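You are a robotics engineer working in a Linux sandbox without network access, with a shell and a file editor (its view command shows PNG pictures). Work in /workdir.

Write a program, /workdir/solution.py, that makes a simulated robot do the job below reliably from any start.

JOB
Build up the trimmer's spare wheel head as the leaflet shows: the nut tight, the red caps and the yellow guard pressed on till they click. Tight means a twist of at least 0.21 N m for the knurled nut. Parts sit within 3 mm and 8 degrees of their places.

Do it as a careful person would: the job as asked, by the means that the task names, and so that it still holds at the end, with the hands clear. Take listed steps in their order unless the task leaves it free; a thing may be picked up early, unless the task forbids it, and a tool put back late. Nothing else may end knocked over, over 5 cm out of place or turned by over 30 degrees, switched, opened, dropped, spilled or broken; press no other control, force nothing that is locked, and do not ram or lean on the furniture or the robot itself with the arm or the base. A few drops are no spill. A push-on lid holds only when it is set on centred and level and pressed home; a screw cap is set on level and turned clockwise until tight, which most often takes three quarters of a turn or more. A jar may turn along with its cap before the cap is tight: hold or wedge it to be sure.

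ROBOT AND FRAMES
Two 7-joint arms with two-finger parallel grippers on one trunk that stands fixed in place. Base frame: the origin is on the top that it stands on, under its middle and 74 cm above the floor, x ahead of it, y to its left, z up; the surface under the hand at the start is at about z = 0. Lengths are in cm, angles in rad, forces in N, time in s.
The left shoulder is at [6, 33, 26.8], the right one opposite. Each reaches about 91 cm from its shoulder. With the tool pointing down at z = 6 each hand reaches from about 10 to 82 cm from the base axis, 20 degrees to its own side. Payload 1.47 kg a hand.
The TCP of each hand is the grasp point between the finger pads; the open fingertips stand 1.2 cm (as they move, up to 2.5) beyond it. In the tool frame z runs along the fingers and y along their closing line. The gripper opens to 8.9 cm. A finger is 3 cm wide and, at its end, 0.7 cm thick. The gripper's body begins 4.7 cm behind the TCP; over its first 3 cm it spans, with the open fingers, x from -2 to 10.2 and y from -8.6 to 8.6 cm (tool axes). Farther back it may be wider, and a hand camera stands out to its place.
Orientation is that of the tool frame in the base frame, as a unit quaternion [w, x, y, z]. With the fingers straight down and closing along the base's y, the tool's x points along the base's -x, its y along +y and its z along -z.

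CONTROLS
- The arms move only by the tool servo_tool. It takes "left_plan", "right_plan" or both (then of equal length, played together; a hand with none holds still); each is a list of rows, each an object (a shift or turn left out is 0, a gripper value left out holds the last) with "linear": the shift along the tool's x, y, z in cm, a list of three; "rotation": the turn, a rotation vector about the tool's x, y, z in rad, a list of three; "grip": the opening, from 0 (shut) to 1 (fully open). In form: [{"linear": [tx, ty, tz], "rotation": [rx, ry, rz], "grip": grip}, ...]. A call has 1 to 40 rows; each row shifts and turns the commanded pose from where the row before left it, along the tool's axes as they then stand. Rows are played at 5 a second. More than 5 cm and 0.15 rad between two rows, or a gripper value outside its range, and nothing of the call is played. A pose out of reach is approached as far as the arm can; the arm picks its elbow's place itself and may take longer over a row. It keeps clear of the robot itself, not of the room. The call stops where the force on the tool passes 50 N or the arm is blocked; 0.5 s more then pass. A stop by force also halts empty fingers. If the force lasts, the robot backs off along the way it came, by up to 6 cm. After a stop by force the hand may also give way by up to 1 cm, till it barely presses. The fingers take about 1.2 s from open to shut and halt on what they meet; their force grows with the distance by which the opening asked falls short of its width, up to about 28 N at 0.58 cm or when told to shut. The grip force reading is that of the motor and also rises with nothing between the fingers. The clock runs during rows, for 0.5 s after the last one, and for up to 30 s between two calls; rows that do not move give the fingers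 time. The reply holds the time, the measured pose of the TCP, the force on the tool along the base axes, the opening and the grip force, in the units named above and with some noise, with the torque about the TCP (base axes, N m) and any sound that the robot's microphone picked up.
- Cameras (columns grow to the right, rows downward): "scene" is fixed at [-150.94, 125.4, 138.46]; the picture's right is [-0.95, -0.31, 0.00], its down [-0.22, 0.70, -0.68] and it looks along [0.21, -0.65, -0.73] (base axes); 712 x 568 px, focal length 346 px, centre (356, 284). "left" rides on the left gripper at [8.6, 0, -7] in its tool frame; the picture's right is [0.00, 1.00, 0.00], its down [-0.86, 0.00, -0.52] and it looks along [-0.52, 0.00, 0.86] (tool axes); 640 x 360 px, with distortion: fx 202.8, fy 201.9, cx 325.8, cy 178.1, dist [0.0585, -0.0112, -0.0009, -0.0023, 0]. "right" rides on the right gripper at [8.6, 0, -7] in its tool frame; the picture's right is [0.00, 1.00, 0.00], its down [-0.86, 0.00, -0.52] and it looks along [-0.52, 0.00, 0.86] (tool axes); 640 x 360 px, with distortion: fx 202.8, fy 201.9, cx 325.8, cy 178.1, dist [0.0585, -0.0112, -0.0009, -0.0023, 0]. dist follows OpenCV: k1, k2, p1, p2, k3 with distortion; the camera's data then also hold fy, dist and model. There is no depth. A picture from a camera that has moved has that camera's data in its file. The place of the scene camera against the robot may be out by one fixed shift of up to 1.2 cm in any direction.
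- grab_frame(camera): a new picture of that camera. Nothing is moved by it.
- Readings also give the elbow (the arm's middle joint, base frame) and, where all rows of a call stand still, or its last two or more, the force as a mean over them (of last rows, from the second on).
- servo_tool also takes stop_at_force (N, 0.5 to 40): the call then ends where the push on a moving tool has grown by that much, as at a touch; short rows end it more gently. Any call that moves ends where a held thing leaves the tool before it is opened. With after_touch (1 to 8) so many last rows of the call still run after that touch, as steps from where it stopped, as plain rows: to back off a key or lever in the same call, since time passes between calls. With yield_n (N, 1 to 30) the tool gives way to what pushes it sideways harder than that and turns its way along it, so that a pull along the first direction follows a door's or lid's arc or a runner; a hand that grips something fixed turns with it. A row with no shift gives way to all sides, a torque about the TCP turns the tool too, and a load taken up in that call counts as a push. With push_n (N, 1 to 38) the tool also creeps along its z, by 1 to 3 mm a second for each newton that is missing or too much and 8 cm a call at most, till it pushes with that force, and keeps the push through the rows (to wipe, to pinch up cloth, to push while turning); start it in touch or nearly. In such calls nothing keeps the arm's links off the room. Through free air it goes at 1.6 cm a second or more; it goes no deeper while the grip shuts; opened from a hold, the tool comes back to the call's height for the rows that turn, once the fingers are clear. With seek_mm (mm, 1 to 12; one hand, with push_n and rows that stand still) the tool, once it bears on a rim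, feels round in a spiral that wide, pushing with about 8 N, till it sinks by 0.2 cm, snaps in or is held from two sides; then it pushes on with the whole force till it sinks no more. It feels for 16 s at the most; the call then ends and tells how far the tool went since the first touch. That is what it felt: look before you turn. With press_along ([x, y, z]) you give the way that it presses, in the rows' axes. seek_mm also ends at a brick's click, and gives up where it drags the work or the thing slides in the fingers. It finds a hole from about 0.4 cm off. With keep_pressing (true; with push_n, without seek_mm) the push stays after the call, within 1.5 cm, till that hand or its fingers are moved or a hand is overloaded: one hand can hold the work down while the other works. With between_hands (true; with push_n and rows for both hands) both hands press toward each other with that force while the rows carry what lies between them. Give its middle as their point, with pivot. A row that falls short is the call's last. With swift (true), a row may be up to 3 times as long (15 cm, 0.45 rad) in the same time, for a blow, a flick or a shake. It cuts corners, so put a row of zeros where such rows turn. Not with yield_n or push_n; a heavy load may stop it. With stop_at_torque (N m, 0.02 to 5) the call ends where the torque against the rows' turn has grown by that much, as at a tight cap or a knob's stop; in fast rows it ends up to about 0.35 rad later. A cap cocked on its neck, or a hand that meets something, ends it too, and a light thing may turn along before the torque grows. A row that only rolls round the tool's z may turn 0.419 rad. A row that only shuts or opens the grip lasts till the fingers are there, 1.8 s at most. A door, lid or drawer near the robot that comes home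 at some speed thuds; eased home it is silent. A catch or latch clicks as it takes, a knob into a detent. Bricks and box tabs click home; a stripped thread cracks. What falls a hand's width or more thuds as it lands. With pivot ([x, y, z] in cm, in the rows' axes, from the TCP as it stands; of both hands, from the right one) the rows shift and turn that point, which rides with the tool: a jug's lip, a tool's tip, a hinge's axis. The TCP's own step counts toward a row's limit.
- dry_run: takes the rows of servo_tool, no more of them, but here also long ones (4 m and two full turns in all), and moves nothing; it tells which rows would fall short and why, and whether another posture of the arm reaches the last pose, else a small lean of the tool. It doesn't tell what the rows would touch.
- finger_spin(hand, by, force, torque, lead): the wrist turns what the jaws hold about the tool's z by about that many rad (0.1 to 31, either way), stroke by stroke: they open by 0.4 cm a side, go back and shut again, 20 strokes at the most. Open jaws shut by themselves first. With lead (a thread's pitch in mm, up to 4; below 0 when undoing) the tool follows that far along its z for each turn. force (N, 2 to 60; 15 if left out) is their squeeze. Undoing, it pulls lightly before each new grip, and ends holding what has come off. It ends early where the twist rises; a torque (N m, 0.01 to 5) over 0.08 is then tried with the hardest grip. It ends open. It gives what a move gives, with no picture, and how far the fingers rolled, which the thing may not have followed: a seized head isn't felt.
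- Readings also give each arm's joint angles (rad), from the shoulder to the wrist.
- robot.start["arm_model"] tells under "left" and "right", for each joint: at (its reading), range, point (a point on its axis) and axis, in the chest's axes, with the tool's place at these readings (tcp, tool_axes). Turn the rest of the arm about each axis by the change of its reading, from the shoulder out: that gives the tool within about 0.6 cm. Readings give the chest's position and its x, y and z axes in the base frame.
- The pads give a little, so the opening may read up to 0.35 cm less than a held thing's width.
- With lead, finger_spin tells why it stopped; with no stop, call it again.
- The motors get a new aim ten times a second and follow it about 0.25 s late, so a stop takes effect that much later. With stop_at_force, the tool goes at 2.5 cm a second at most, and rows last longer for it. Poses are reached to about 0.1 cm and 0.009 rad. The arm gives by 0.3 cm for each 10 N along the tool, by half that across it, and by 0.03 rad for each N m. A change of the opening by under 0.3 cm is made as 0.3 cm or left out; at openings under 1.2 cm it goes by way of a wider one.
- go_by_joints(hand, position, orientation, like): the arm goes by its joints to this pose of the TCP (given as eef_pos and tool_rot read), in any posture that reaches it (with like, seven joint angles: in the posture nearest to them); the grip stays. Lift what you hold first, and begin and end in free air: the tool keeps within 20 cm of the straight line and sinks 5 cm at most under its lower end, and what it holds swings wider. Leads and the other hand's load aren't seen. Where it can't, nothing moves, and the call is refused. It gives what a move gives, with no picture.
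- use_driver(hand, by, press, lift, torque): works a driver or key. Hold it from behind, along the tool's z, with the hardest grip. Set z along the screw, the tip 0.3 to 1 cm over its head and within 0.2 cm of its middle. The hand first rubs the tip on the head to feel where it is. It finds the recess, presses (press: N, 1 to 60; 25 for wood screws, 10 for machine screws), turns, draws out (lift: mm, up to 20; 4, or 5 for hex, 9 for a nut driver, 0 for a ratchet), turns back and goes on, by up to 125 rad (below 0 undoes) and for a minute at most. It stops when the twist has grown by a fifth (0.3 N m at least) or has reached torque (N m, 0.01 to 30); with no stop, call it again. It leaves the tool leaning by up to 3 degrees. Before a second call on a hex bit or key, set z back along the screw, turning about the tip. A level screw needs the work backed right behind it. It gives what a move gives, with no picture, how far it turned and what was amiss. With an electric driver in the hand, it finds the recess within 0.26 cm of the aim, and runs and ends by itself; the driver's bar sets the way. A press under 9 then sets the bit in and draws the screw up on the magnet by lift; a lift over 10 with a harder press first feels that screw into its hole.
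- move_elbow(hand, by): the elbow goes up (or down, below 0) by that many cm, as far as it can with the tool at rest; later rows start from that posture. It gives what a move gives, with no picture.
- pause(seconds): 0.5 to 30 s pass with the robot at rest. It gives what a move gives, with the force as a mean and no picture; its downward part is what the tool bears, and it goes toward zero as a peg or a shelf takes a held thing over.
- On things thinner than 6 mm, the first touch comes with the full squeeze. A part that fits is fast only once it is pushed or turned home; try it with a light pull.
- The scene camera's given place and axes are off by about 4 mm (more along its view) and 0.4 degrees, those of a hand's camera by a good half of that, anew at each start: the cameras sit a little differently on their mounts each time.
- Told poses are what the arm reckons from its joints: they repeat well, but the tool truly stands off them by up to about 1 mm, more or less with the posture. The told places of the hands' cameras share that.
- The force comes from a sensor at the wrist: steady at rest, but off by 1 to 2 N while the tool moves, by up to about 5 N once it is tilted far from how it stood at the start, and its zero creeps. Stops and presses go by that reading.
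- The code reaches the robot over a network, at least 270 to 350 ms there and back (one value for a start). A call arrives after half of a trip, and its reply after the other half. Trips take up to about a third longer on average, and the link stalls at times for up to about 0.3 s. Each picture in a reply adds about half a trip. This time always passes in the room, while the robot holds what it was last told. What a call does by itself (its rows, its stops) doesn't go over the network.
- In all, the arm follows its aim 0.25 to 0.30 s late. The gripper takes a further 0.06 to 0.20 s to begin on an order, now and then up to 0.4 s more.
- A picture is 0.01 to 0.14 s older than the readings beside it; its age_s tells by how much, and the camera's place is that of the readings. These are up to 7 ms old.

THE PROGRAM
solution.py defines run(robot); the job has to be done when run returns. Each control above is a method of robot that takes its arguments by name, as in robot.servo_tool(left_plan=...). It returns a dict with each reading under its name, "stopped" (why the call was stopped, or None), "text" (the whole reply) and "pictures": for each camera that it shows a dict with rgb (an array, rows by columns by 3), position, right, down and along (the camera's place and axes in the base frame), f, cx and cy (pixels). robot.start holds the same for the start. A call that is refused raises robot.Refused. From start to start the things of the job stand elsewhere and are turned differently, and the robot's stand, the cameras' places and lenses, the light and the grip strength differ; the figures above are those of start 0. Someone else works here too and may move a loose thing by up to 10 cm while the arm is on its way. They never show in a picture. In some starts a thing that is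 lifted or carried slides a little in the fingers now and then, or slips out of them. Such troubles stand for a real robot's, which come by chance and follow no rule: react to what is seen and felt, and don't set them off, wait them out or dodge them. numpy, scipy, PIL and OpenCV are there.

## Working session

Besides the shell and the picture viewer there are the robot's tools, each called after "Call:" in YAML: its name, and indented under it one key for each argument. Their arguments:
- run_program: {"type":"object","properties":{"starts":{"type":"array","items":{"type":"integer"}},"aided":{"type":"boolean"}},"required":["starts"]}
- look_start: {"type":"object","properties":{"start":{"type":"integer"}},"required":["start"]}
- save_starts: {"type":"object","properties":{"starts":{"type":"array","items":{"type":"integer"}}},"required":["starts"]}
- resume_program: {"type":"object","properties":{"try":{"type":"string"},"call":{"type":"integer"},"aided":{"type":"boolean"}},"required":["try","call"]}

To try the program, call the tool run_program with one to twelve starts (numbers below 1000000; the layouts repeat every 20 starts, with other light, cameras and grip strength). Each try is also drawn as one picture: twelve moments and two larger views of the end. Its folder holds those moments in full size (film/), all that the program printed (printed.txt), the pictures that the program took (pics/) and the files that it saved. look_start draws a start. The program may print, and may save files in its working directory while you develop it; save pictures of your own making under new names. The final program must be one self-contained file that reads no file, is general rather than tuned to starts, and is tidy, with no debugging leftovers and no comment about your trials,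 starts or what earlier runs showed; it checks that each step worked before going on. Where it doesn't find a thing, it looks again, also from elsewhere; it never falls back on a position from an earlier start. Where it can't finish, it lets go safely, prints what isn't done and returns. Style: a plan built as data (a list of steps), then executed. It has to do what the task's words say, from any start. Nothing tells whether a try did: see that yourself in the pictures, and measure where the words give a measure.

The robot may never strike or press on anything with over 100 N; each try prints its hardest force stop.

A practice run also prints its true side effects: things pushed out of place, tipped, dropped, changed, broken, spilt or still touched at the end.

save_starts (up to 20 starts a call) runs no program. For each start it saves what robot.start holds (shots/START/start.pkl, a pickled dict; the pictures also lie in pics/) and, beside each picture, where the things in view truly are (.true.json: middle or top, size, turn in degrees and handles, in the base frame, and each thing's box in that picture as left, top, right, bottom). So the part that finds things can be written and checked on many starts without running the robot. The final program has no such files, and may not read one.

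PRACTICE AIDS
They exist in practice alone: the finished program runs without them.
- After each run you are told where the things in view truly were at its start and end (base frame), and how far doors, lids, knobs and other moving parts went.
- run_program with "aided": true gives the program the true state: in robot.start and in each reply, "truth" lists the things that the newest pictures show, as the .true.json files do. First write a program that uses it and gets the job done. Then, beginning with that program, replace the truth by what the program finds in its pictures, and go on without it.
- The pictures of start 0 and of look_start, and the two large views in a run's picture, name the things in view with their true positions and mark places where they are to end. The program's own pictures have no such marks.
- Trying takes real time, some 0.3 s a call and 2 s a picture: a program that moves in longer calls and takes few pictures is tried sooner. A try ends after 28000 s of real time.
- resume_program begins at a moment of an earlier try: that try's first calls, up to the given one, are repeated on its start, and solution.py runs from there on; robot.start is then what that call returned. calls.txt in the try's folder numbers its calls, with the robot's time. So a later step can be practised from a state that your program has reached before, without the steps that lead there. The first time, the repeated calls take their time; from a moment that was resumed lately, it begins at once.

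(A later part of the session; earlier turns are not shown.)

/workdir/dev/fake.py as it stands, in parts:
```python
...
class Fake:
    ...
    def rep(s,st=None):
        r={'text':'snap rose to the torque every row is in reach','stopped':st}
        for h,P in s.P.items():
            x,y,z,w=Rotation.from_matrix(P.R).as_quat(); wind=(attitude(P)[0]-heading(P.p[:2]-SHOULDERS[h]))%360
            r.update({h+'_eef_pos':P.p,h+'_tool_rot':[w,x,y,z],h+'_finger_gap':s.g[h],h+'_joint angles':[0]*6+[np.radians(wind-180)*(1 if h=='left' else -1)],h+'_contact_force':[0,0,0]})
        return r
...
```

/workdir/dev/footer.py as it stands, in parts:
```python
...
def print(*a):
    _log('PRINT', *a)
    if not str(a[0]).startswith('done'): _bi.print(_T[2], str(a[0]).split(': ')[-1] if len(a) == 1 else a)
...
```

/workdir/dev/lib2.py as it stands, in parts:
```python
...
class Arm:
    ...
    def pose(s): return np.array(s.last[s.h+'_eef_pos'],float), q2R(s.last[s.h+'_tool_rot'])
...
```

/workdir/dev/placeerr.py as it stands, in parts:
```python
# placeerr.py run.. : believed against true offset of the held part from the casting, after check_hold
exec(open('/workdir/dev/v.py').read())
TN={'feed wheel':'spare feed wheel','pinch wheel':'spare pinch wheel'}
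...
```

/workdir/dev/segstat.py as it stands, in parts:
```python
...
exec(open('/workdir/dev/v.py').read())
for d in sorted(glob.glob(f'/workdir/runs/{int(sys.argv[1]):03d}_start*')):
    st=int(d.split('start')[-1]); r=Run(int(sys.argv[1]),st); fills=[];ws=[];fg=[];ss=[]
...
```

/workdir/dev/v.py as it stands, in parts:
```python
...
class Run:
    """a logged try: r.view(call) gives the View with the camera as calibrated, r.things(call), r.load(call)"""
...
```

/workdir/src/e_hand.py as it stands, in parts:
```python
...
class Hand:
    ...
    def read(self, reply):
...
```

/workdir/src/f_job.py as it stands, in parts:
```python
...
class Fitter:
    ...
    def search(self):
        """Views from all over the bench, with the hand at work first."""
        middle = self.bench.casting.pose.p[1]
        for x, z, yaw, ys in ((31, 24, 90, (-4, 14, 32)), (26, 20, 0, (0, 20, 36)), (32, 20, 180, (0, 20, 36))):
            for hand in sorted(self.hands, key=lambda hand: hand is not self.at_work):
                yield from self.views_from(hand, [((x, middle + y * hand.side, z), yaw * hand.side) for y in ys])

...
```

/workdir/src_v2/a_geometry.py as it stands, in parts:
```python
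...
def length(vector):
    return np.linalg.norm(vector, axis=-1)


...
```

Call:
run_program:
  starts: [80,81,84,87,89,92]
  aided: true

```text
start 80: the program ran to its end; ended at 263 s after 227 calls; force stops 0; side effects: head bush0 is still touched; picture: runs/018_start80/film.png
truly, at the start (base frame, cm): flanged bush middle [36.6, -26.3, 1.9], turned -84.0 degrees; dust shield middle [35.9, 30.3, 2.6], turned 82.0 degrees; spare feed wheel middle [36.1, -20.2, 1.5], turned -166.0 degrees; spare pinch wheel middle [36.2, -15.0, 1.5], turned -94.0 degrees; edge guide middle [28.5, 29.9, 1.7], turned 104.0 degrees; spindle cap middle [27.5, -15.3, 1.7], turned -151.0 degrees; spindle cap middle [28.5, 38.7, 1.7], turned 148.0 degrees; knurled nut middle [29.9, -20.0, 1.7], turned -94.0 degrees; finger guard middle [35.2, 42.3, 3.1], turned -92.0 degrees; wheel board middle [30.3, -20.6, 0.5], turned -94.0 degrees; head casting middle [33.0, 7.0, 3.7], turned -90.0 degrees; wheel head leaflet middle [59.8, 8.2, 13.3], turned -91.0 degrees; guard board middle [30.2, 36.3, 0.8], turned -92.0 degrees
truly, at the end (base frame, cm): flanged bush middle [40.5, 51.9, 27.2], turned 6.0 degrees; dust shield middle [35.9, 30.3, 2.6], turned 82.0 degrees; edge guide middle [28.5, 29.9, 1.7], turned 104.0 degrees; guard board middle [30.2, 36.3, 0.8], turned -92.0 degrees; wheel board middle [30.3, -20.6, 0.5], turned -94.0 degrees
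75 no flanged bush was where it had been seen
142 ('topple failed', Trouble('the left hand fell short of its aim'))
183 there is no place to set the flanged bush down
183 ('not done:', 'bush on the right spindle; dust shield over the bushes, lip at the back; feed wheel on the left bush; pinch wheel on the right bush; red cap pressed on the left spindle; red cap pressed on the right spindle; edge guide on stud and dowel, point to the wheels; knurled nut tight on the stud; yellow guard pressed on the rear pins')
224 there is no place to set the flanged bush down
227 the left hand has no way out
end at call 227 time 248.1 cpu 25

start 81: the program ran to its end; ended at 276 s after 173 calls; force stops 0; side effects: none; picture: runs/018_start81/film.png
truly, at the start (base frame, cm): flanged bush middle [35.3, -38.2, 1.9], turned -92.0 degrees; dust shield middle [25.8, 18.7, 1.9], turned -86.0 degrees; spare feed wheel middle [34.6, -32.7, 1.5], turned -112.0 degrees; spare pinch wheel middle [29.4, -26.5, 1.5], turned -82.0 degrees; edge guide middle [30.1, 31.9, 1.7], turned 89.0 degrees; spindle cap middle [32.8, 22.1, 1.7], turned 10.0 degrees; finger guard middle [36.5, 29.7, 3.1], turned 95.0 degrees; wheel head leaflet middle [56.9, 1.7, 13.3], turned -95.0 degrees; wheel board middle [29.6, -31.4, 0.5], turned -92.0 degrees; head casting middle [33.0, -3.0, 3.7], turned -90.0 degrees; guard board middle [32.0, 25.5, 0.8], turned -90.0 degrees
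truly, at the end (base frame, cm): flanged bush middle [15.5, -2.7, 1.0], turned -27.0 degrees; dust shield middle [25.8, 18.7, 1.9], turned -86.0 degrees; spare feed wheel middle [34.6, -32.7, 1.5], turned -112.0 degrees; edge guide middle [30.1, 31.9, 1.7], turned 89.0 degrees; spindle cap middle [27.5, -37.2, 1.7], turned -172.0 degrees; finger guard middle [36.5, 29.7, 3.1], turned 95.0 degrees; head casting middle [33.0, -3.0, 3.7], turned -90.0 degrees; wheel board middle [29.6, -31.4, 0.5], turned -92.0 degrees; guard board middle [32.0, 25.5, 0.8], turned -90.0 degrees; wheel head leaflet middle [56.9, 1.7, 13.3], turned -95.0 degrees
72 no flanged bush was where it had been seen
167 ('topple failed', Trouble('the left hand fell short of its aim'))
169 the left hand fell short of its aim
169 ('not done:', 'bush on the right spindle; dust shield over the bushes, lip at the back; feed wheel on the left bush; pinch wheel on the right bush; red cap pressed on the left spindle; red cap pressed on the right spindle; edge guide on stud and dowel, point to the wheels; knurled nut tight on the stud; yellow guard pressed on the rear pins')
171 the left hand fell short of its aim
173 the left hand has no way out
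end at call 173 time 274.9 cpu 29

start 84: the program ran to its end; ended at 2940 s after 1557 calls; force stops 0; side effects: none; picture: runs/018_start84/film.png
truly, at the start (base frame, cm): flanged bush middle [44.3, 17.9, 1.0], turned 20.0 degrees; flanged bush middle [34.6, -17.2, 1.9], turned -135.0 degrees; dust shield middle [39.2, 28.8, 2.6], turned 29.0 degrees; spare feed wheel middle [31.4, -27.2, 1.5], turned 57.0 degrees; spare pinch wheel middle [30.0, -14.5, 1.5], turned -92.0 degrees; edge guide middle [25.3, 30.5, 1.7], turned -178.0 degrees; spindle cap middle [37.5, -26.6, 1.7], turned 162.0 degrees; spindle cap middle [31.3, 32.4, 1.7], turned 48.0 degrees; knurled nut middle [25.4, -20.7, 1.7], turned 156.0 degrees; finger guard middle [33.3, 40.7, 3.1], turned 116.0 degrees; wheel head leaflet middle [59.2, 11.0, 13.3], turned -90.0 degrees; head casting middle [33.0, 7.0, 3.7], turned -90.0 degrees; guard board middle [32.0, 35.5, 0.8], turned -90.0 degrees; wheel board middle [30.8, -20.3, 0.5], turned -93.0 degrees
truly, at the end (base frame, cm): flanged bush middle [2.0, -10.9, 1.0], turned 90.0 degrees; spare feed wheel middle [33.0, 8.4, 6.0], turned -91.0 degrees; edge guide middle [25.3, 30.5, 1.7], turned -178.0 degrees; spindle cap middle [15.3, -2.1, 0.9], turned 135.0 degrees; finger guard middle [33.3, 40.7, 3.1], turned 116.0 degrees; guard board middle [32.0, 35.5, 0.8], turned -90.0 degrees; wheel board middle [30.8, -20.2, 0.5], turned -93.0 degrees
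71 no flanged bush was where it had been seen
155 ('topple failed', Trouble('the flanged bush was not found'))
214 the flanged bush was not found
272 the flanged bush was not found
331 the flanged bush was not found
391 the flanged bush was not found
450 the flanged bush was not found
508 the flanged bush was not found
567 the flanged bush was not found
626 the flanged bush was not found
685 the flanged bush was not found
744 the flanged bush was not found
805 the flanged bush was not found
863 the flanged bush was not found
863 GAVE UP flanged bush
911 ('topple failed', Trouble('no knurled nut was where it had been seen'))
1055 no spindle cap was where it had been seen
1095 the spindle cap did not go on
1149 the spindle cap did not go on
1203 the spindle cap did not go on
1253 the spindle cap did not go on
1305 the spindle cap did not go on
1358 the spindle cap did not go on
1412 the spindle cap did not go on
1466 the spindle cap did not go on
1515 the spindle cap did not go on
1548 the left hand was stopped on its way
1550 the left hand fell short of its aim
1550 GAVE UP spindle cap
1552 the left hand fell short of its aim
1552 ('not done:', 'red cap pressed on the left spindle; red cap pressed on the right spindle; edge guide on stud and dowel, point to the wheels; knurled nut tight on the stud; yellow guard pressed on the rear pins')
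1554 the left hand fell short of its aim
end at call 1557 time 2939.4 cpu 394

start 87: the program ran to its end; ended at 245 s after 153 calls; force stops 0; side effects: none; picture: runs/018_start87/film.png
truly, at the start (base frame, cm): flanged bush middle [33.6, -18.9, 1.9], turned -109.0 degrees; dust shield middle [37.7, 31.0, 2.6], turned -90.0 degrees; spare feed wheel middle [29.8, -26.3, 1.5], turned 163.0 degrees; spare pinch wheel middle [28.5, -20.6, 1.5], turned -55.0 degrees; edge guide middle [25.9, 41.5, 1.7], turned 0.0 degrees; spindle cap middle [38.5, -19.8, 1.7], turned 107.0 degrees; spindle cap middle [31.7, 33.5, 1.7], turned -120.0 degrees; knurled nut middle [37.9, -26.2, 1.7], turned -3.0 degrees; finger guard middle [36.7, 41.7, 3.1], turned -90.0 degrees; head casting middle [33.0, 7.0, 3.7], turned -90.0 degrees; wheel head leaflet middle [59.6, 8.1, 13.3], turned -89.0 degrees; wheel board middle [33.5, -24.5, 0.5], turned -105.0 degrees; guard board middle [32.0, 35.5, 0.8], turned -90.0 degrees
truly, at the end (base frame, cm): flanged bush middle [12.0, -12.4, 0.8], turned 166.0 degrees; dust shield middle [37.7, 31.0, 2.6], turned -90.0 degrees; edge guide middle [25.9, 41.5, 1.7], turned 0.0 degrees; spindle cap middle [31.7, 33.5, 1.7], turned -120.0 degrees; finger guard middle [36.7, 41.7, 3.1], turned -90.0 degrees; guard board middle [32.0, 35.5, 0.8], turned -90.0 degrees; wheel board middle [33.5, -24.5, 0.5], turned -105.0 degrees
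98 the flanged bush slipped out of the fingers
149 ('topple failed', Dropped('the flanged bush slipped out of the fingers'))
150 the left hand was stopped on its way
150 ('not done:', 'bush on the right spindle; dust shield over the bushes, lip at the back; feed wheel on the left bush; pinch wheel on the right bush; red cap pressed on the left spindle; red cap pressed on the right spindle; edge guide on stud and dowel, point to the wheels; knurled nut tight on the stud; yellow guard pressed on the rear pins')
end at call 153 time 245.0 cpu 23

start 89: the program ran to its end; ended at 3788 s after 1989 calls; force stops 0; side effects: head guard is still touched; picture: runs/018_start89/film.png
truly, at the start (base frame, cm): flanged bush middle [38.6, -31.3, 1.9], turned -169.0 degrees; dust shield middle [29.5, 31.6, 1.9], turned -135.0 degrees; spare feed wheel middle [32.1, -38.3, 1.5], turned 45.0 degrees; spare pinch wheel middle [26.9, -25.6, 1.5], turned 118.0 degrees; edge guide middle [26.3, 19.1, 1.7], turned -115.0 degrees; spindle cap middle [34.1, -26.5, 1.7], turned 34.0 degrees; spindle cap middle [32.7, 24.1, 1.7], turned -62.0 degrees; knurled nut middle [38.4, -35.9, 1.7], turned -87.0 degrees; finger guard middle [37.8, 30.0, 3.1], turned -94.0 degrees; wheel board middle [33.0, -31.5, 0.5], turned -93.0 degrees; wheel head leaflet middle [57.7, -7.4, 13.3], turned -87.0 degrees; head casting middle [33.0, -3.0, 3.7], turned -90.0 degrees; guard board middle [32.7, 24.1, 0.8], turned -94.0 degrees
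truly, at the end (base frame, cm): spare feed wheel middle [33.0, -1.6, 5.6], turned 48.0 degrees; edge guide middle [28.3, -3.6, 5.4], turned 90.0 degrees; finger guard middle [28.8, 47.2, 22.6], turned 1.0 degrees; wheel board middle [33.0, -31.5, 0.5], turned -93.0 degrees; guard board middle [32.7, 24.1, 0.8], turned -94.0 degrees
74 no flanged bush was where it had been seen
253 no dust shield was where it had been seen
274 the dust shield was not between the fingers
286 the fingers met something on the way to the dust shield
301 the fingers did not close on the dust shield
323 no dust shield was where it had been seen
382 the dust shield was not found
440 the dust shield was not found
501 the dust shield was not found
561 the dust shield was not found
621 the dust shield was not found
679 the dust shield was not found
738 the dust shield was not found
738 GAVE UP dust shield
750 ('topple failed', Trouble('the feed wheel was not between the fingers'))
969 the spindle cap did not go on
1022 the spindle cap did not go on
1073 the spindle cap did not go on
1122 the spindle cap did not go on
1179 the spindle cap did not go on
1229 the spindle cap did not go on
1283 the spindle cap did not click
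1326 the spindle cap did not go on
1382 the spindle cap did not click
1423 the spindle cap did not go on
1427 the spindle cap slipped out of the fingers
1437 no spindle cap was where it had been seen
1437 GAVE UP spindle cap
1553 no edge guide was where it had been seen
1608 no edge guide was where it had been seen
1920 the finger guard could not be taken upright
1975 there is no place to set the finger guard down
1976 there is no place to set the finger guard down
1977 there is no place to set the finger guard down
1978 there is no place to set the finger guard down
1979 there is no place to set the finger guard down
1980 there is no place to set the finger guard down
1981 there is no place to set the finger guard down
1982 there is no place to set the finger guard down
1983 there is no place to set the finger guard down
1984 there is no place to set the finger guard down
1985 there is no place to set the finger guard down
1985 GAVE UP finger guard
1986 there is no place to set the finger guard down
1986 ('not done:', 'yellow guard pressed on the rear pins')
1987 there is no place to set the finger guard down
end at call 1989 time 3787.5 cpu 367

start 92: the program ran to its end; ended at 3839 s after 2253 calls; force stops 0; side effects: head guard is still touched; picture: runs/018_start92/film.png
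truly, at the start (base frame, cm): flanged bush middle [24.4, 21.9, 1.9], turned 135.0 degrees; flanged bush middle [36.5, -25.0, 1.9], turned -13.0 degrees; dust shield middle [37.7, 23.6, 2.6], turned -95.0 degrees; spare feed wheel middle [29.6, -32.5, 1.5], turned 157.0 degrees; spare pinch wheel middle [31.4, -22.7, 1.5], turned 75.0 degrees; edge guide middle [26.4, 27.6, 1.7], turned -95.0 degrees; spindle cap middle [31.3, -26.9, 1.7], turned 50.0 degrees; spindle cap middle [32.2, 24.5, 1.7], turned -44.0 degrees; knurled nut middle [26.0, -22.4, 1.7], turned 103.0 degrees; finger guard middle [32.8, 33.6, 3.1], turned 54.0 degrees; head casting middle [33.0, 2.0, 3.7], turned -90.0 degrees; wheel head leaflet middle [58.0, 1.8, 13.3], turned -93.0 degrees; wheel board middle [31.1, -25.7, 0.5], turned -101.0 degrees; guard board middle [32.3, 28.6, 0.8], turned -95.0 degrees
truly, at the end (base frame, cm): finger guard middle [28.9, 47.1, 22.6], turned -1.0 degrees; guard board middle [32.3, 28.6, 0.8], turned -95.0 degrees; wheel board middle [31.1, -25.7, 0.5], turned -101.0 degrees
127 no flanged bush was where it had been seen
226 no dust shield was where it had been seen
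339 no pinch wheel was where it had been seen
395 the pinch wheel was not found
460 no pinch wheel was where it had been seen
515 the pinch wheel was not found
579 no pinch wheel was where it had been seen
643 no pinch wheel was where it had been seen
707 no pinch wheel was where it had been seen
762 the pinch wheel was not found
825 no pinch wheel was where it had been seen
889 no pinch wheel was where it had been seen
954 no pinch wheel was where it had been seen
1017 no pinch wheel was where it had been seen
1017 GAVE UP pinch wheel
1029 ('topple failed', Trouble('the spindle cap was not between the fingers'))
1093 no spindle cap was where it had been seen
1424 the finger guard could not be taken upright
1545 the finger guard could not be taken upright
1666 the finger guard could not be taken upright
1787 the finger guard could not be taken upright
1908 the finger guard could not be taken upright
2029 the finger guard could not be taken upright
2150 the finger guard could not be taken upright
2245 there is no place to set the finger guard down
2246 there is no place to set the finger guard down
2247 there is no place to set the finger guard down
2248 there is no place to set the finger guard down
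2249 there is no place to set the finger guard down
2249 GAVE UP finger guard
2250 there is no place to set the finger guard down
2250 ('not done:', 'yellow guard pressed on the rear pins')
2251 there is no place to set the finger guard down
end at call 2253 time 3838.8 cpu 433
```

```bash
cd /workdir && sed -i "s/'text':'snap rose to the torque/'text':'heard: snap rose to the torque/" dev/fake.py; cat > dev/f.sh <<'EOF'
# f.sh run start a b [width] : log lines without notes and looks
awk -F'[][ ]+' -v a=$3 -v b=$4 '$2>=a && $2<=b' /workdir/runs/$(printf %03d $1)_start$2/log.txt | grep -v -E " look$| note |^\[.*< [a-z_]+ None" | sed -E 's/^\[ *([0-9]+) +[0-9.]+\] +/\1 /; s/ +/ /g; s/the commanded pose[^"]*//; s/approached as far as the arm can//; s/\(1 is at the shoulder\)//' | cut -c1-${5:-210}
EOF
chmod +x dev/f.sh; grep -h TOPPLED runs/018_*/log.txt | wc -l; dev/f.sh 18 80 126 150 250; echo; dev/f.sh 18 81 158 170 260; echo; dev/f.sh 18 87 143 152 260
```

```text
25
126 l servo 35 T([31.79 21.62 7.83] y-87.6 l[ 0.1 19.9]) F [-0.2, 0.4, 0.2] gap 2.88 j [-0.4 -0.4 1. 2.2] 
126 > close_on [left <flanged bush [31.735 24.251 -0.028] y-12.9 t0.0 s0.73> G(T([31.77 23.39 3.13] y-87.9 l[-0. 20.]) gap2.9 sd-20True c6.1) [v121 v124]]
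127 l servo 1 T([31.8 22.45 5.9 ] y-87.7 l[ 0.1 19.9]) F [-0.2, 0.1, -0.3] gap 2.88 j [-0.5 -0.3 1.1 2.2] 
128 l servo 8 {'stop_at_force': 4} T([31.75 23.33 3.09] y-88.3 l[-0.4 20. ]) F [-0.1, 0.6, 0.5] gap 2.88 j [-0.7 -0.2 1.2 2.3] 
129 refit close_on <flanged bush [31.704 24.276 -0.029] y-12.9 t0.0 s0.73> d [-0.031 0.025 -0.001] [-0. 0. -0.] sup0.50 fill [0.94]
129 refit close_on <flanged bush [31.722 24.261 -0.049] y-12.9 t0.0 s0.73> d [-0.013 0.01 -0.021] [-0. -0. -0.] sup0.60 fill [0.97, 0.96, 0.94]
130 l servo 1 T([31.76 23.34 3.1 ] y-88.3 l[-0.4 20. ]) F [-0.3, 0.5, 0.5] gap 1.31 j [-0.7 -0.2 1.2 2.3] 
131 l servo 3 T([31.74 23.37 4.62] y-88.3 l[-0.4 20. ]) F [0.2, 0.3, -0.2] gap 1.31 j [-0.5 -0.3 1.1 2.2] 
133 l servo 9 T([31.61 23.31 26.64] y-88.3 l[-0.4 20. ]) F [-0.1, 0.6, 0.0] gap 1.31 j [-0.2 -0.7 0.7 1.8] 
134 l servo 13 T([40.04 54.05 26.8 ] y-35.4 l[-0.1 20. ]) F [-0.5, 0.6, -0.3] gap 1.31 j [-0.8 -0.1 0.4 2.2] 
135 l servo 40 P([39.99 54.25 26.69] y105.5 t79.0) F [1.6, -1.7, -2.7] gap 1.31 j [-1.6 1.4 1.2 1.3] 
136 l servo 3 P([40.02 54.11 26.69] y102.5 t77.8) F [2.2, -1.1, -2.3] gap 1.31 j [-1.6 1.7 1.6 1.6] ['left hand out of reach, : row 2 (row 2: joint 5, 6 at its end ; short by 0.0 cm and 0.105 rad)']
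137 l servo 40 P([40.03 54.1 26.7 ] y102.5 t77.8) F [2.2, -1.3, -2.3] gap 1.31 j [-1.6 1.7 1.6 1.6] ['left hand out of reach, : row 1 (row 1: joint 5, 6 at its end ; short by 0.0 cm and 0.122 rad)']
138 l servo 11 P([40.03 54.09 26.7 ] y102.5 t77.8) F [2.4, -1.1, -2.3] gap 1.31 j [-1.6 1.7 1.6 1.6] ['left hand out of reach, : row 1 (row 1: joint 5, 6 at its end ; short by 0.0 cm and 0.122 rad)']
139 l servo 40 P([40.03 54.09 26.7 ] y102.5 t77.8) F [2.2, -1.3, -2.4] gap 1.31 j [-1.6 1.7 1.6 1.6] ['left hand out of reach, : row 1 (row 1: joint 5, 6 at its end ; short by 0.2 cm and 0.122 rad)']
140 l servo 11 P([40.03 54.09 26.7 ] y102.5 t77.8) F [2.1, -1.4, -2.2] gap 1.31 j [-1.6 1.7 1.6 1.6] ['left hand out of reach, : row 1 (row 1: joint 5, 6 at its end ; short by 0.2 cm and 0.122 rad)']
141 l servo 40 P([40.03 54.09 26.7 ] y102.5 t77.8) F [2.2, -1.2, -2.4] gap 1.31 j [-1.6 1.7 1.6 1.6] ['left hand out of reach, : row 1 (row 1: joint 5, 6 at its end ; short by 0.2 cm and 0.122 rad)']
142 l servo 11 P([40.03 54.09 26.7 ] y102.5 t77.8) F [2.3, -1.2, -2.4] gap 1.31 j [-1.6 1.7 1.6 1.6] ['left hand out of reach, : row 1 (row 1: joint 5, 6 at its end ; short by 0.2 cm and 0.122 rad)']
142 PRINT topple failed the left hand fell short of its aim
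142 > empty_hand []
143 l servo 1 P([40.03 54.09 26.7 ] y102.5 t77.8) F [2.3, -1.3, -2.5] gap 1.31 j [-1.6 1.7 1.6 1.6] 
143 > set_down [left]
144 dry ['left hand would fall short: row 2, 3, 4, 5, 6, 7, 8, 9, 10, 11, 12, 13, 14, 15, 16 (row 2: joint 5, 6 at its end ; short by 1.0 cm and 0.279 rad; another posture of the arm reaches the last pose)']
145 dry ['left hand would fall short: row 2, 3, 4, 5, 6, 7, 8, 9, 10, 11, 12 (row 2: joint 5, 6 at its end ; short by 0.0 cm and 0.279 rad; another posture of the arm reaches the last pose)']
146 dry ['left hand would fall short: row 2, 3, 4, 5, 6, 7, 8, 9, 10, 11, 12, 13, 14, 15, 16, 17 (row 2: joint 5, 6 at its end ; short by 1.1 cm and 0.279 rad; another posture of the arm reaches the last pose)']
147 dry ['left hand would fall short: row 2, 3, 4, 5, 6, 7, 8, 9, 10, 11, 12, 13, 14 (row 2: joint 5, 6 at its end ; short by 1.3 cm and 0.279 rad; another posture of the arm reaches the last pose)']
148 dry ['left hand would fall short: row 2, 3, 4, 5, 6, 7, 8, 9, 10, 11, 12, 13, 14 (row 2: joint 5, 6 at its end ; short by 1.4 cm and 0.244 rad; another posture of the arm reaches the last pose)']
149 dry ['left hand would fall short: row 2, 3, 4, 5, 6, 7, 8, 9, 10, 11, 12, 13, 14, 15 (row 2: joint 5, 6 at its end ; short by 1.8 cm and 0.244 rad; another posture of the arm reaches the last pose)']
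150 dry ['left hand would fall short: row 2, 3, 4, 5, 6, 7, 8, 9, 10, 11, 12, 13 (row 2: joint 5, 6 at its end ; short by 2.1 cm and 0.244 rad; another posture of the arm reaches the last pose)']

158 l servo 3 T([17.04 9.65 9.59] y161.9 l[0. 0.]) F [-0.4, -0.4, -0.2] gap 1.28 j [ 0.5 -0.7 0.8 0.3] 
159 l servo 9 T([32.12 24.06 9.53] y-152.5 l[0. 0.]) F [-0.5, -0.1, -0.6] gap 1.28 j [-0.2 -0.5 0.6 0.5] 
160 l servo 20 T([31.84 23.92 9.49] y-77.1 l[ 0.5 68.9]) F [-0.2, -0.2, -0.3] gap 1.28 j [-1.2 -1.1 1.9 2.2] 
161 l servo 13 T([15.06 -3.09 9.61] y-133.9 l[-0.1 68.9]) F [-0.6, -0.4, -0.5] gap 1.28 j [-1.3 -0.7 3. 2.7] 
162 l servo 2 T([15.03 -2.97 5.48] y-134.3 l[-0.1 68.8]) F [-0.7, 0.1, -0.2] gap 1.28 j [-1.3 -0.7 3.1 2.8] 
163 l servo 3 T([15.02 -3.04 4.32] y-134.3 l[-0.2 69. ]) F [-0.7, 0.2, -0.1] gap 1.28 j [-1.3 -0.8 3. 2.8] 
164 l servo 12 {'stop_at_force': 4} T([15.06 -3.08 3.11] y-133.5 l[ 0.3 69.2]) F [-0.4, 0.3, 0.9] gap 1.28 j [-1.4 -0.8 3.1 2.8] ["stopped in row 11 (left hand): the force on the tool changed by as much as was asked; "]
165 l servo 1 T([15.06 -3.08 3.11] y-133.5 l[ 0.3 69.2]) F [-0.5, 0.1, 0.3] gap 2.91 j [-1.4 -0.8 3.1 2.8] 
166 l servo 5 T([13.83 -4.21 5.56] y-133.5 l[ 0.3 69.2]) F [-0.8, 0.1, -0.6] gap 2.91 j [-1.3 -0.8 3. 2.8] ["left hand out of reach, : row 4 (row 4: the arm would meet the robot's body; short by 1.0 cm and 0.0 rad)"]
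167 l servo 2 T([13.83 -4.2 5.54] y-133.5 l[ 0.3 69.2]) F [-0.7, -0.1, -0.6] gap 2.91 j [-1.3 -0.8 3. 2.8] ["left hand out of reach, : row 1 (row 1: the arm would meet the robot's body; short by 1.0 cm and 0.0 rad)"]
167 PRINT topple failed the left hand fell short of its aim
167 > empty_hand []
168 l servo 4 T([13.83 -4.2 5.54] y-133.5 l[ 0.3 69.2]) F [-0.8, 0.1, -0.5] gap 2.91 j [-1.3 -0.8 3. 2.8] ["left hand out of reach, : row 1 (row 1: the arm would meet the robot's body; short by 1.0 cm and 0.0 rad)"]
169 l servo 4 T([13.83 -4.2 5.54] y-133.5 l[ 0.3 69.2]) F [-0.7, -0.1, -0.7] gap 2.91 j [-1.3 -0.8 3. 2.8] ["left hand out of reach, : row 1 (row 1: the arm would meet the robot's body; short by 1.0 cm and 0.0 rad)"]
169 PRINT stopped: the left hand fell short of its aim
169 PRINT not done: bush on the right spindle; dust shield over the bushes, lip at the back; feed wheel on the left bush; pinch wheel on the right bush; red cap pressed on the left spindle; red cap pressed on the right spindle; edge guide on stud and dowel, po
169 > empty_hand []
170 l servo 4 T([13.83 -4.2 5.54] y-133.5 l[ 0.3 69.2]) F [-0.8, -0.2, -0.8] gap 2.91 j [-1.3 -0.8 3. 2.8] ["left hand out of reach, : row 1 (row 1: the arm would meet the robot's body; short by 1.0 cm and 0.0 rad)"]

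143 l servo 8 {'stop_at_force': 4} T([17.39 24.24 3.12] y105.9 l[ -0.2 -20.2]) F [-0.4, 0.0, -0.3] gap 2.88 j [ 0.6 -0.5 0.3 -0.4] 
144 refit close_on <flanged bush [17.212 25.22 -0.03 ] y1.2 t0.3 s0.79> d [ 0.006 0.1 -0.002] [ 0. -0. 0.] sup0.69 fill [0.82]
144 refit close_on <flanged bush [17.216 25.131 -0.006] y1.2 t0.3 s0.79> d [0.01 0.011 0.023] [ 0. -0. -0.] sup0.68 fill [0.97, 0.91, 0.8]
145 l servo 1 T([17.39 24.24 3.11] y105.9 l[ -0.2 -20.2]) F [-0.3, -0.2, -0.2] gap 1.32 j [ 0.6 -0.5 0.3 -0.4] 
146 l servo 3 T([17.35 24.32 4.61] y105.9 l[ -0.2 -20.2]) F [-0.2, 0.4, -0.4] gap 1.32 j [ 0.6 -0.6 0.3 -0.5] 
148 l servo 7 T([17.42 24.27 21. ] y105.9 l[ -0.1 -20.1]) F [-0.4, 0.3, -0.3] gap 1.32 j [ 0.6 -1. 0.2 -0.6] 
149 l servo 7 T([16.03 8.63 20.82] y75.7 l[ -0.4 -20.1]) F [-0.1, 0.4, 0.0] gap 0.0 j [ 0.8 -0.5 0.5 -0.6] ['heard: thud', 'stopped in row 7 (left hand): the held thing left the tool; 
149 PRINT topple failed the flanged bush slipped out of the fingers
149 > empty_hand []
150 l servo 1 T([16.03 8.63 20.81] y75.8 l[ -0.5 -20.1]) F [-0.2, 0.2, 0.0] gap 0.0 j [ 0.8 -0.5 0.5 -0.6] ['stopped in row 1 (left hand): the held thing left the tool; 
150 PRINT stopped: the left hand was stopped on its way
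150 PRINT not done: bush on the right spindle; dust shield over the bushes, lip at the back; feed wheel on the left bush; pinch wheel on the right bush; red cap pressed on the left spindle; red cap pressed on the right spindle; edge guide on stud and dowel, po
150 > empty_hand []
151 l servo 1 T([16.03 8.63 20.81] y75.8 l[ -0.5 -20.1]) F [-0.1, 0.4, -0.1] gap 0.0 j [ 0.8 -0.5 0.5 -0.6] 
```

```bash
cd /workdir && cat > dev/topples.py <<'EOF'
# topples.py run : what followed each toppling
exec(open('/workdir/dev/v.py').read())
TN={'feed wheel':'spare feed wheel','pinch wheel':'spare pinch wheel'}
for d in sorted(glob.glob(f'/workdir/runs/{int(sys.argv[1]):03d}_start*')):
    st=int(d.split('start')[-1]); r=Run(int(sys.argv[1]),st); out=''; on=False; last=None
    for l in r.log:
        if not l.startswith('['): continue
        c=int(l[1:].split()[0])
        m=re.search(r'TOPPLED ([a-z ]+) (-?\d+) <[a-z ]+ \[(.*?)\]',l)
        if m: p=[float(x) for x in m[3].split()]; out+=f'\n {c} {m[1].split()[-1 if "wheel" not in m[1] else 0]} {m[2]} @{p[0]:.0f},{p[1]:.0f}:'; on=True; name=TN.get(m[1],m[1]); n=0
        if not on: continue
        m=re.search(r'> close_on \[\w+ <([a-z ]+) \[(.*?)\] y\S+ t(\S+) s(\S+)>.*sd(\S+?)(True|False)',l)
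        if m:
            p=np.array([float(x) for x in m[2].split()]); tr=[t for x in r.T if c<=x[0]<c+8 for t in x[6] if t[0]==TN.get(m[1],m[1]) and length(np.array(t[1])-p)<5]
            n+=1
            if n<7: out+=f' [{c} {p[0]:.0f},{p[1]:.0f} t{float(m[3]):.0f}/{tr[0][3] if tr else "?"} sd{float(m[5]):.0f}]'
        if 'PRINT' in l:
            t=l.split(': ')[-1] if 'done' not in l and 'GAVE' not in l else l.split('PRINT ')[1][:7]
            t=re.sub(r'(the |no )?(flanged bush|dust shield|feed wheel|pinch wheel|spindle cap|edge guide|knurled nut|finger guard) ?','',t)[:22]
            if t!=last: out+=f' !{c} {t}'
            last=t
            if 'GAVE' in l: on=False
        if '< do ' in l: out+=' OK'; on=False
    print(st,out)
EOF
python dev/topples.py 18 | cut -c1-420
```

```text
80 
 68 bush -115 @13,8: !75 was where it had been  [86 37,-26 t0/0 sd0] OK
81 
 65 bush -118 @30,41: !72 was where it had been  [83 35,-38 t0/0 sd0] OK
84 
 64 bush -106 @13,8: !71 was where it had been  [83 35,-17 t0/0 sd0] OK
 959 feed -116 @32,-38: [968 31,-36 t1/0 sd0] OK
 1001 pinch -84 @34,-17: [1010 35,-17 t0/0 sd0] OK
 1048 cap -125 @32,51: [1064 40,38 t1/180 sd0] !1095 did not go on [1113 16,8 t2/180 sd0] [1167 16,8 t1/180 sd0] [1221 16,8 t2/180 sd0] [1271 16,8 t2/180 sd0] [1323 16,8 t1/180 sd0] !1548 the left hand was stop !1550 the left hand fell sho !1550 GAVE UP
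87 
 62 bush -73 @19,-12: [71 20,-14 t180/180 sd-72] [91 21,-7 t100/101 sd-72] !98 slipped out of the fin [108 17,-8 t0/0 sd0] OK
89 
 67 bush -100 @15,10: !74 was where it had been  [85 39,-31 t0/0 sd0] OK
 170 bush -108 @36,43: [185 41,36 t100/101 sd-72] [208 40,41 t0/0 sd0] OK
 246 shield -105 @34,39: [271 43,32 t3/156 sd0] !274 was not between the fi [284 43,33 t10/156 sd0] !286 the fingers met someth [296 43,33 t19/156 sd0] !301 the fingers did not cl !323 was where it had been  !382 was not found !738 GAVE UP
 802 pinch -102 @36,-29: [817 38,-33 t90/90 sd0] [839 38,-26 t89/90 sd0] [859 36,-27 t91/90 sd-72] [879 40,-30 t0/180 sd0] OK
 916 cap -95 @36,39: [931 37,36 t1/180 sd-20] !969 did not go on [986 16,0 t1/180 sd0] [1040 16,-2 t1/180 sd0] [1091 16,-2 t2/180 sd0] [1141 16,-2 t1/180 sd0] [1198 16,-2 t1/180 sd0] !1283 did not click !1326 did not go on !1382 did not click !1423 did not go on !1427 slipped out of the fin !1437 was where it had been  !1437 GAVE UP
 1463 cap -76 @13,4: [1476 10,2 t90/90 sd-72] [1506 32,24 t0/0 sd0] OK
 1546 guide -76 @30,21: !1553 was where it had been  [1678 29,19 t90/90 sd-72] [1701 36,40 t0/180 sd0] OK
 1742 nut -111 @34,-35: [1751 34,-33 t0/0 sd0] OK
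 1791 guard -99 @34,26: [1805 33,14 t179/180 sd-72] [1827 30,23 t90/90 sd-72] [1849 32,29 t56/57 sd-56] [1869 29,22 t59/57 sd-59] [1889 32,26 t58/57 sd-57] [1909 27,19 t58/57 sd-58] !1920 could not be taken upr !1975 there is no place to s !1985 GAVE UP
92 
 65 bush -88 @28,45: [80 24,55 t0/0 sd0] OK
 120 bush -111 @30,-41: !127 was where it had been  [136 25,-33 t100/101 sd10] [158 30,-43 t100/101 sd-72] [178 34,-45 t0/0 sd0] OK
 219 shield -102 @42,43: [239 49,31 t2/0 sd0] OK
 281 feed -114 @30,-41: [296 28,-46 t1/180 sd0] OK
 332 pinch -93 @36,-21: !395 was not found !460 was where it had been  !515 was not found !579 was where it had been  !762 was not found !825 was where it had been  !1017 GAVE UP
 1086 cap -124 @34,-23: !1093 was where it had been  [1102 27,-6 t90/90 sd-72] [1126 30,-18 t0/0 sd0] OK
 1171 guide -109 @30,23: [1186 31,27 t1/180 sd0] OK
 1228 nut -70 @30,-23: [1237 29,-23 t90/90 sd-72] [1257 32,-22 t0/0 sd0] OK
 1296 guard -69 @36,32: [1312 35,34 t89/90 sd-72] [1333 32,31 t56/57 sd-56] [1353 34,47 t58/57 sd-58] [1373 37,50 t58/57 sd-58] [1393 33,52 t58/57 sd-58] [1413 35,56 t58/57 sd-58] !1424 could not be taken upr !2245 there is no place to s !2249 GAVE UP
```

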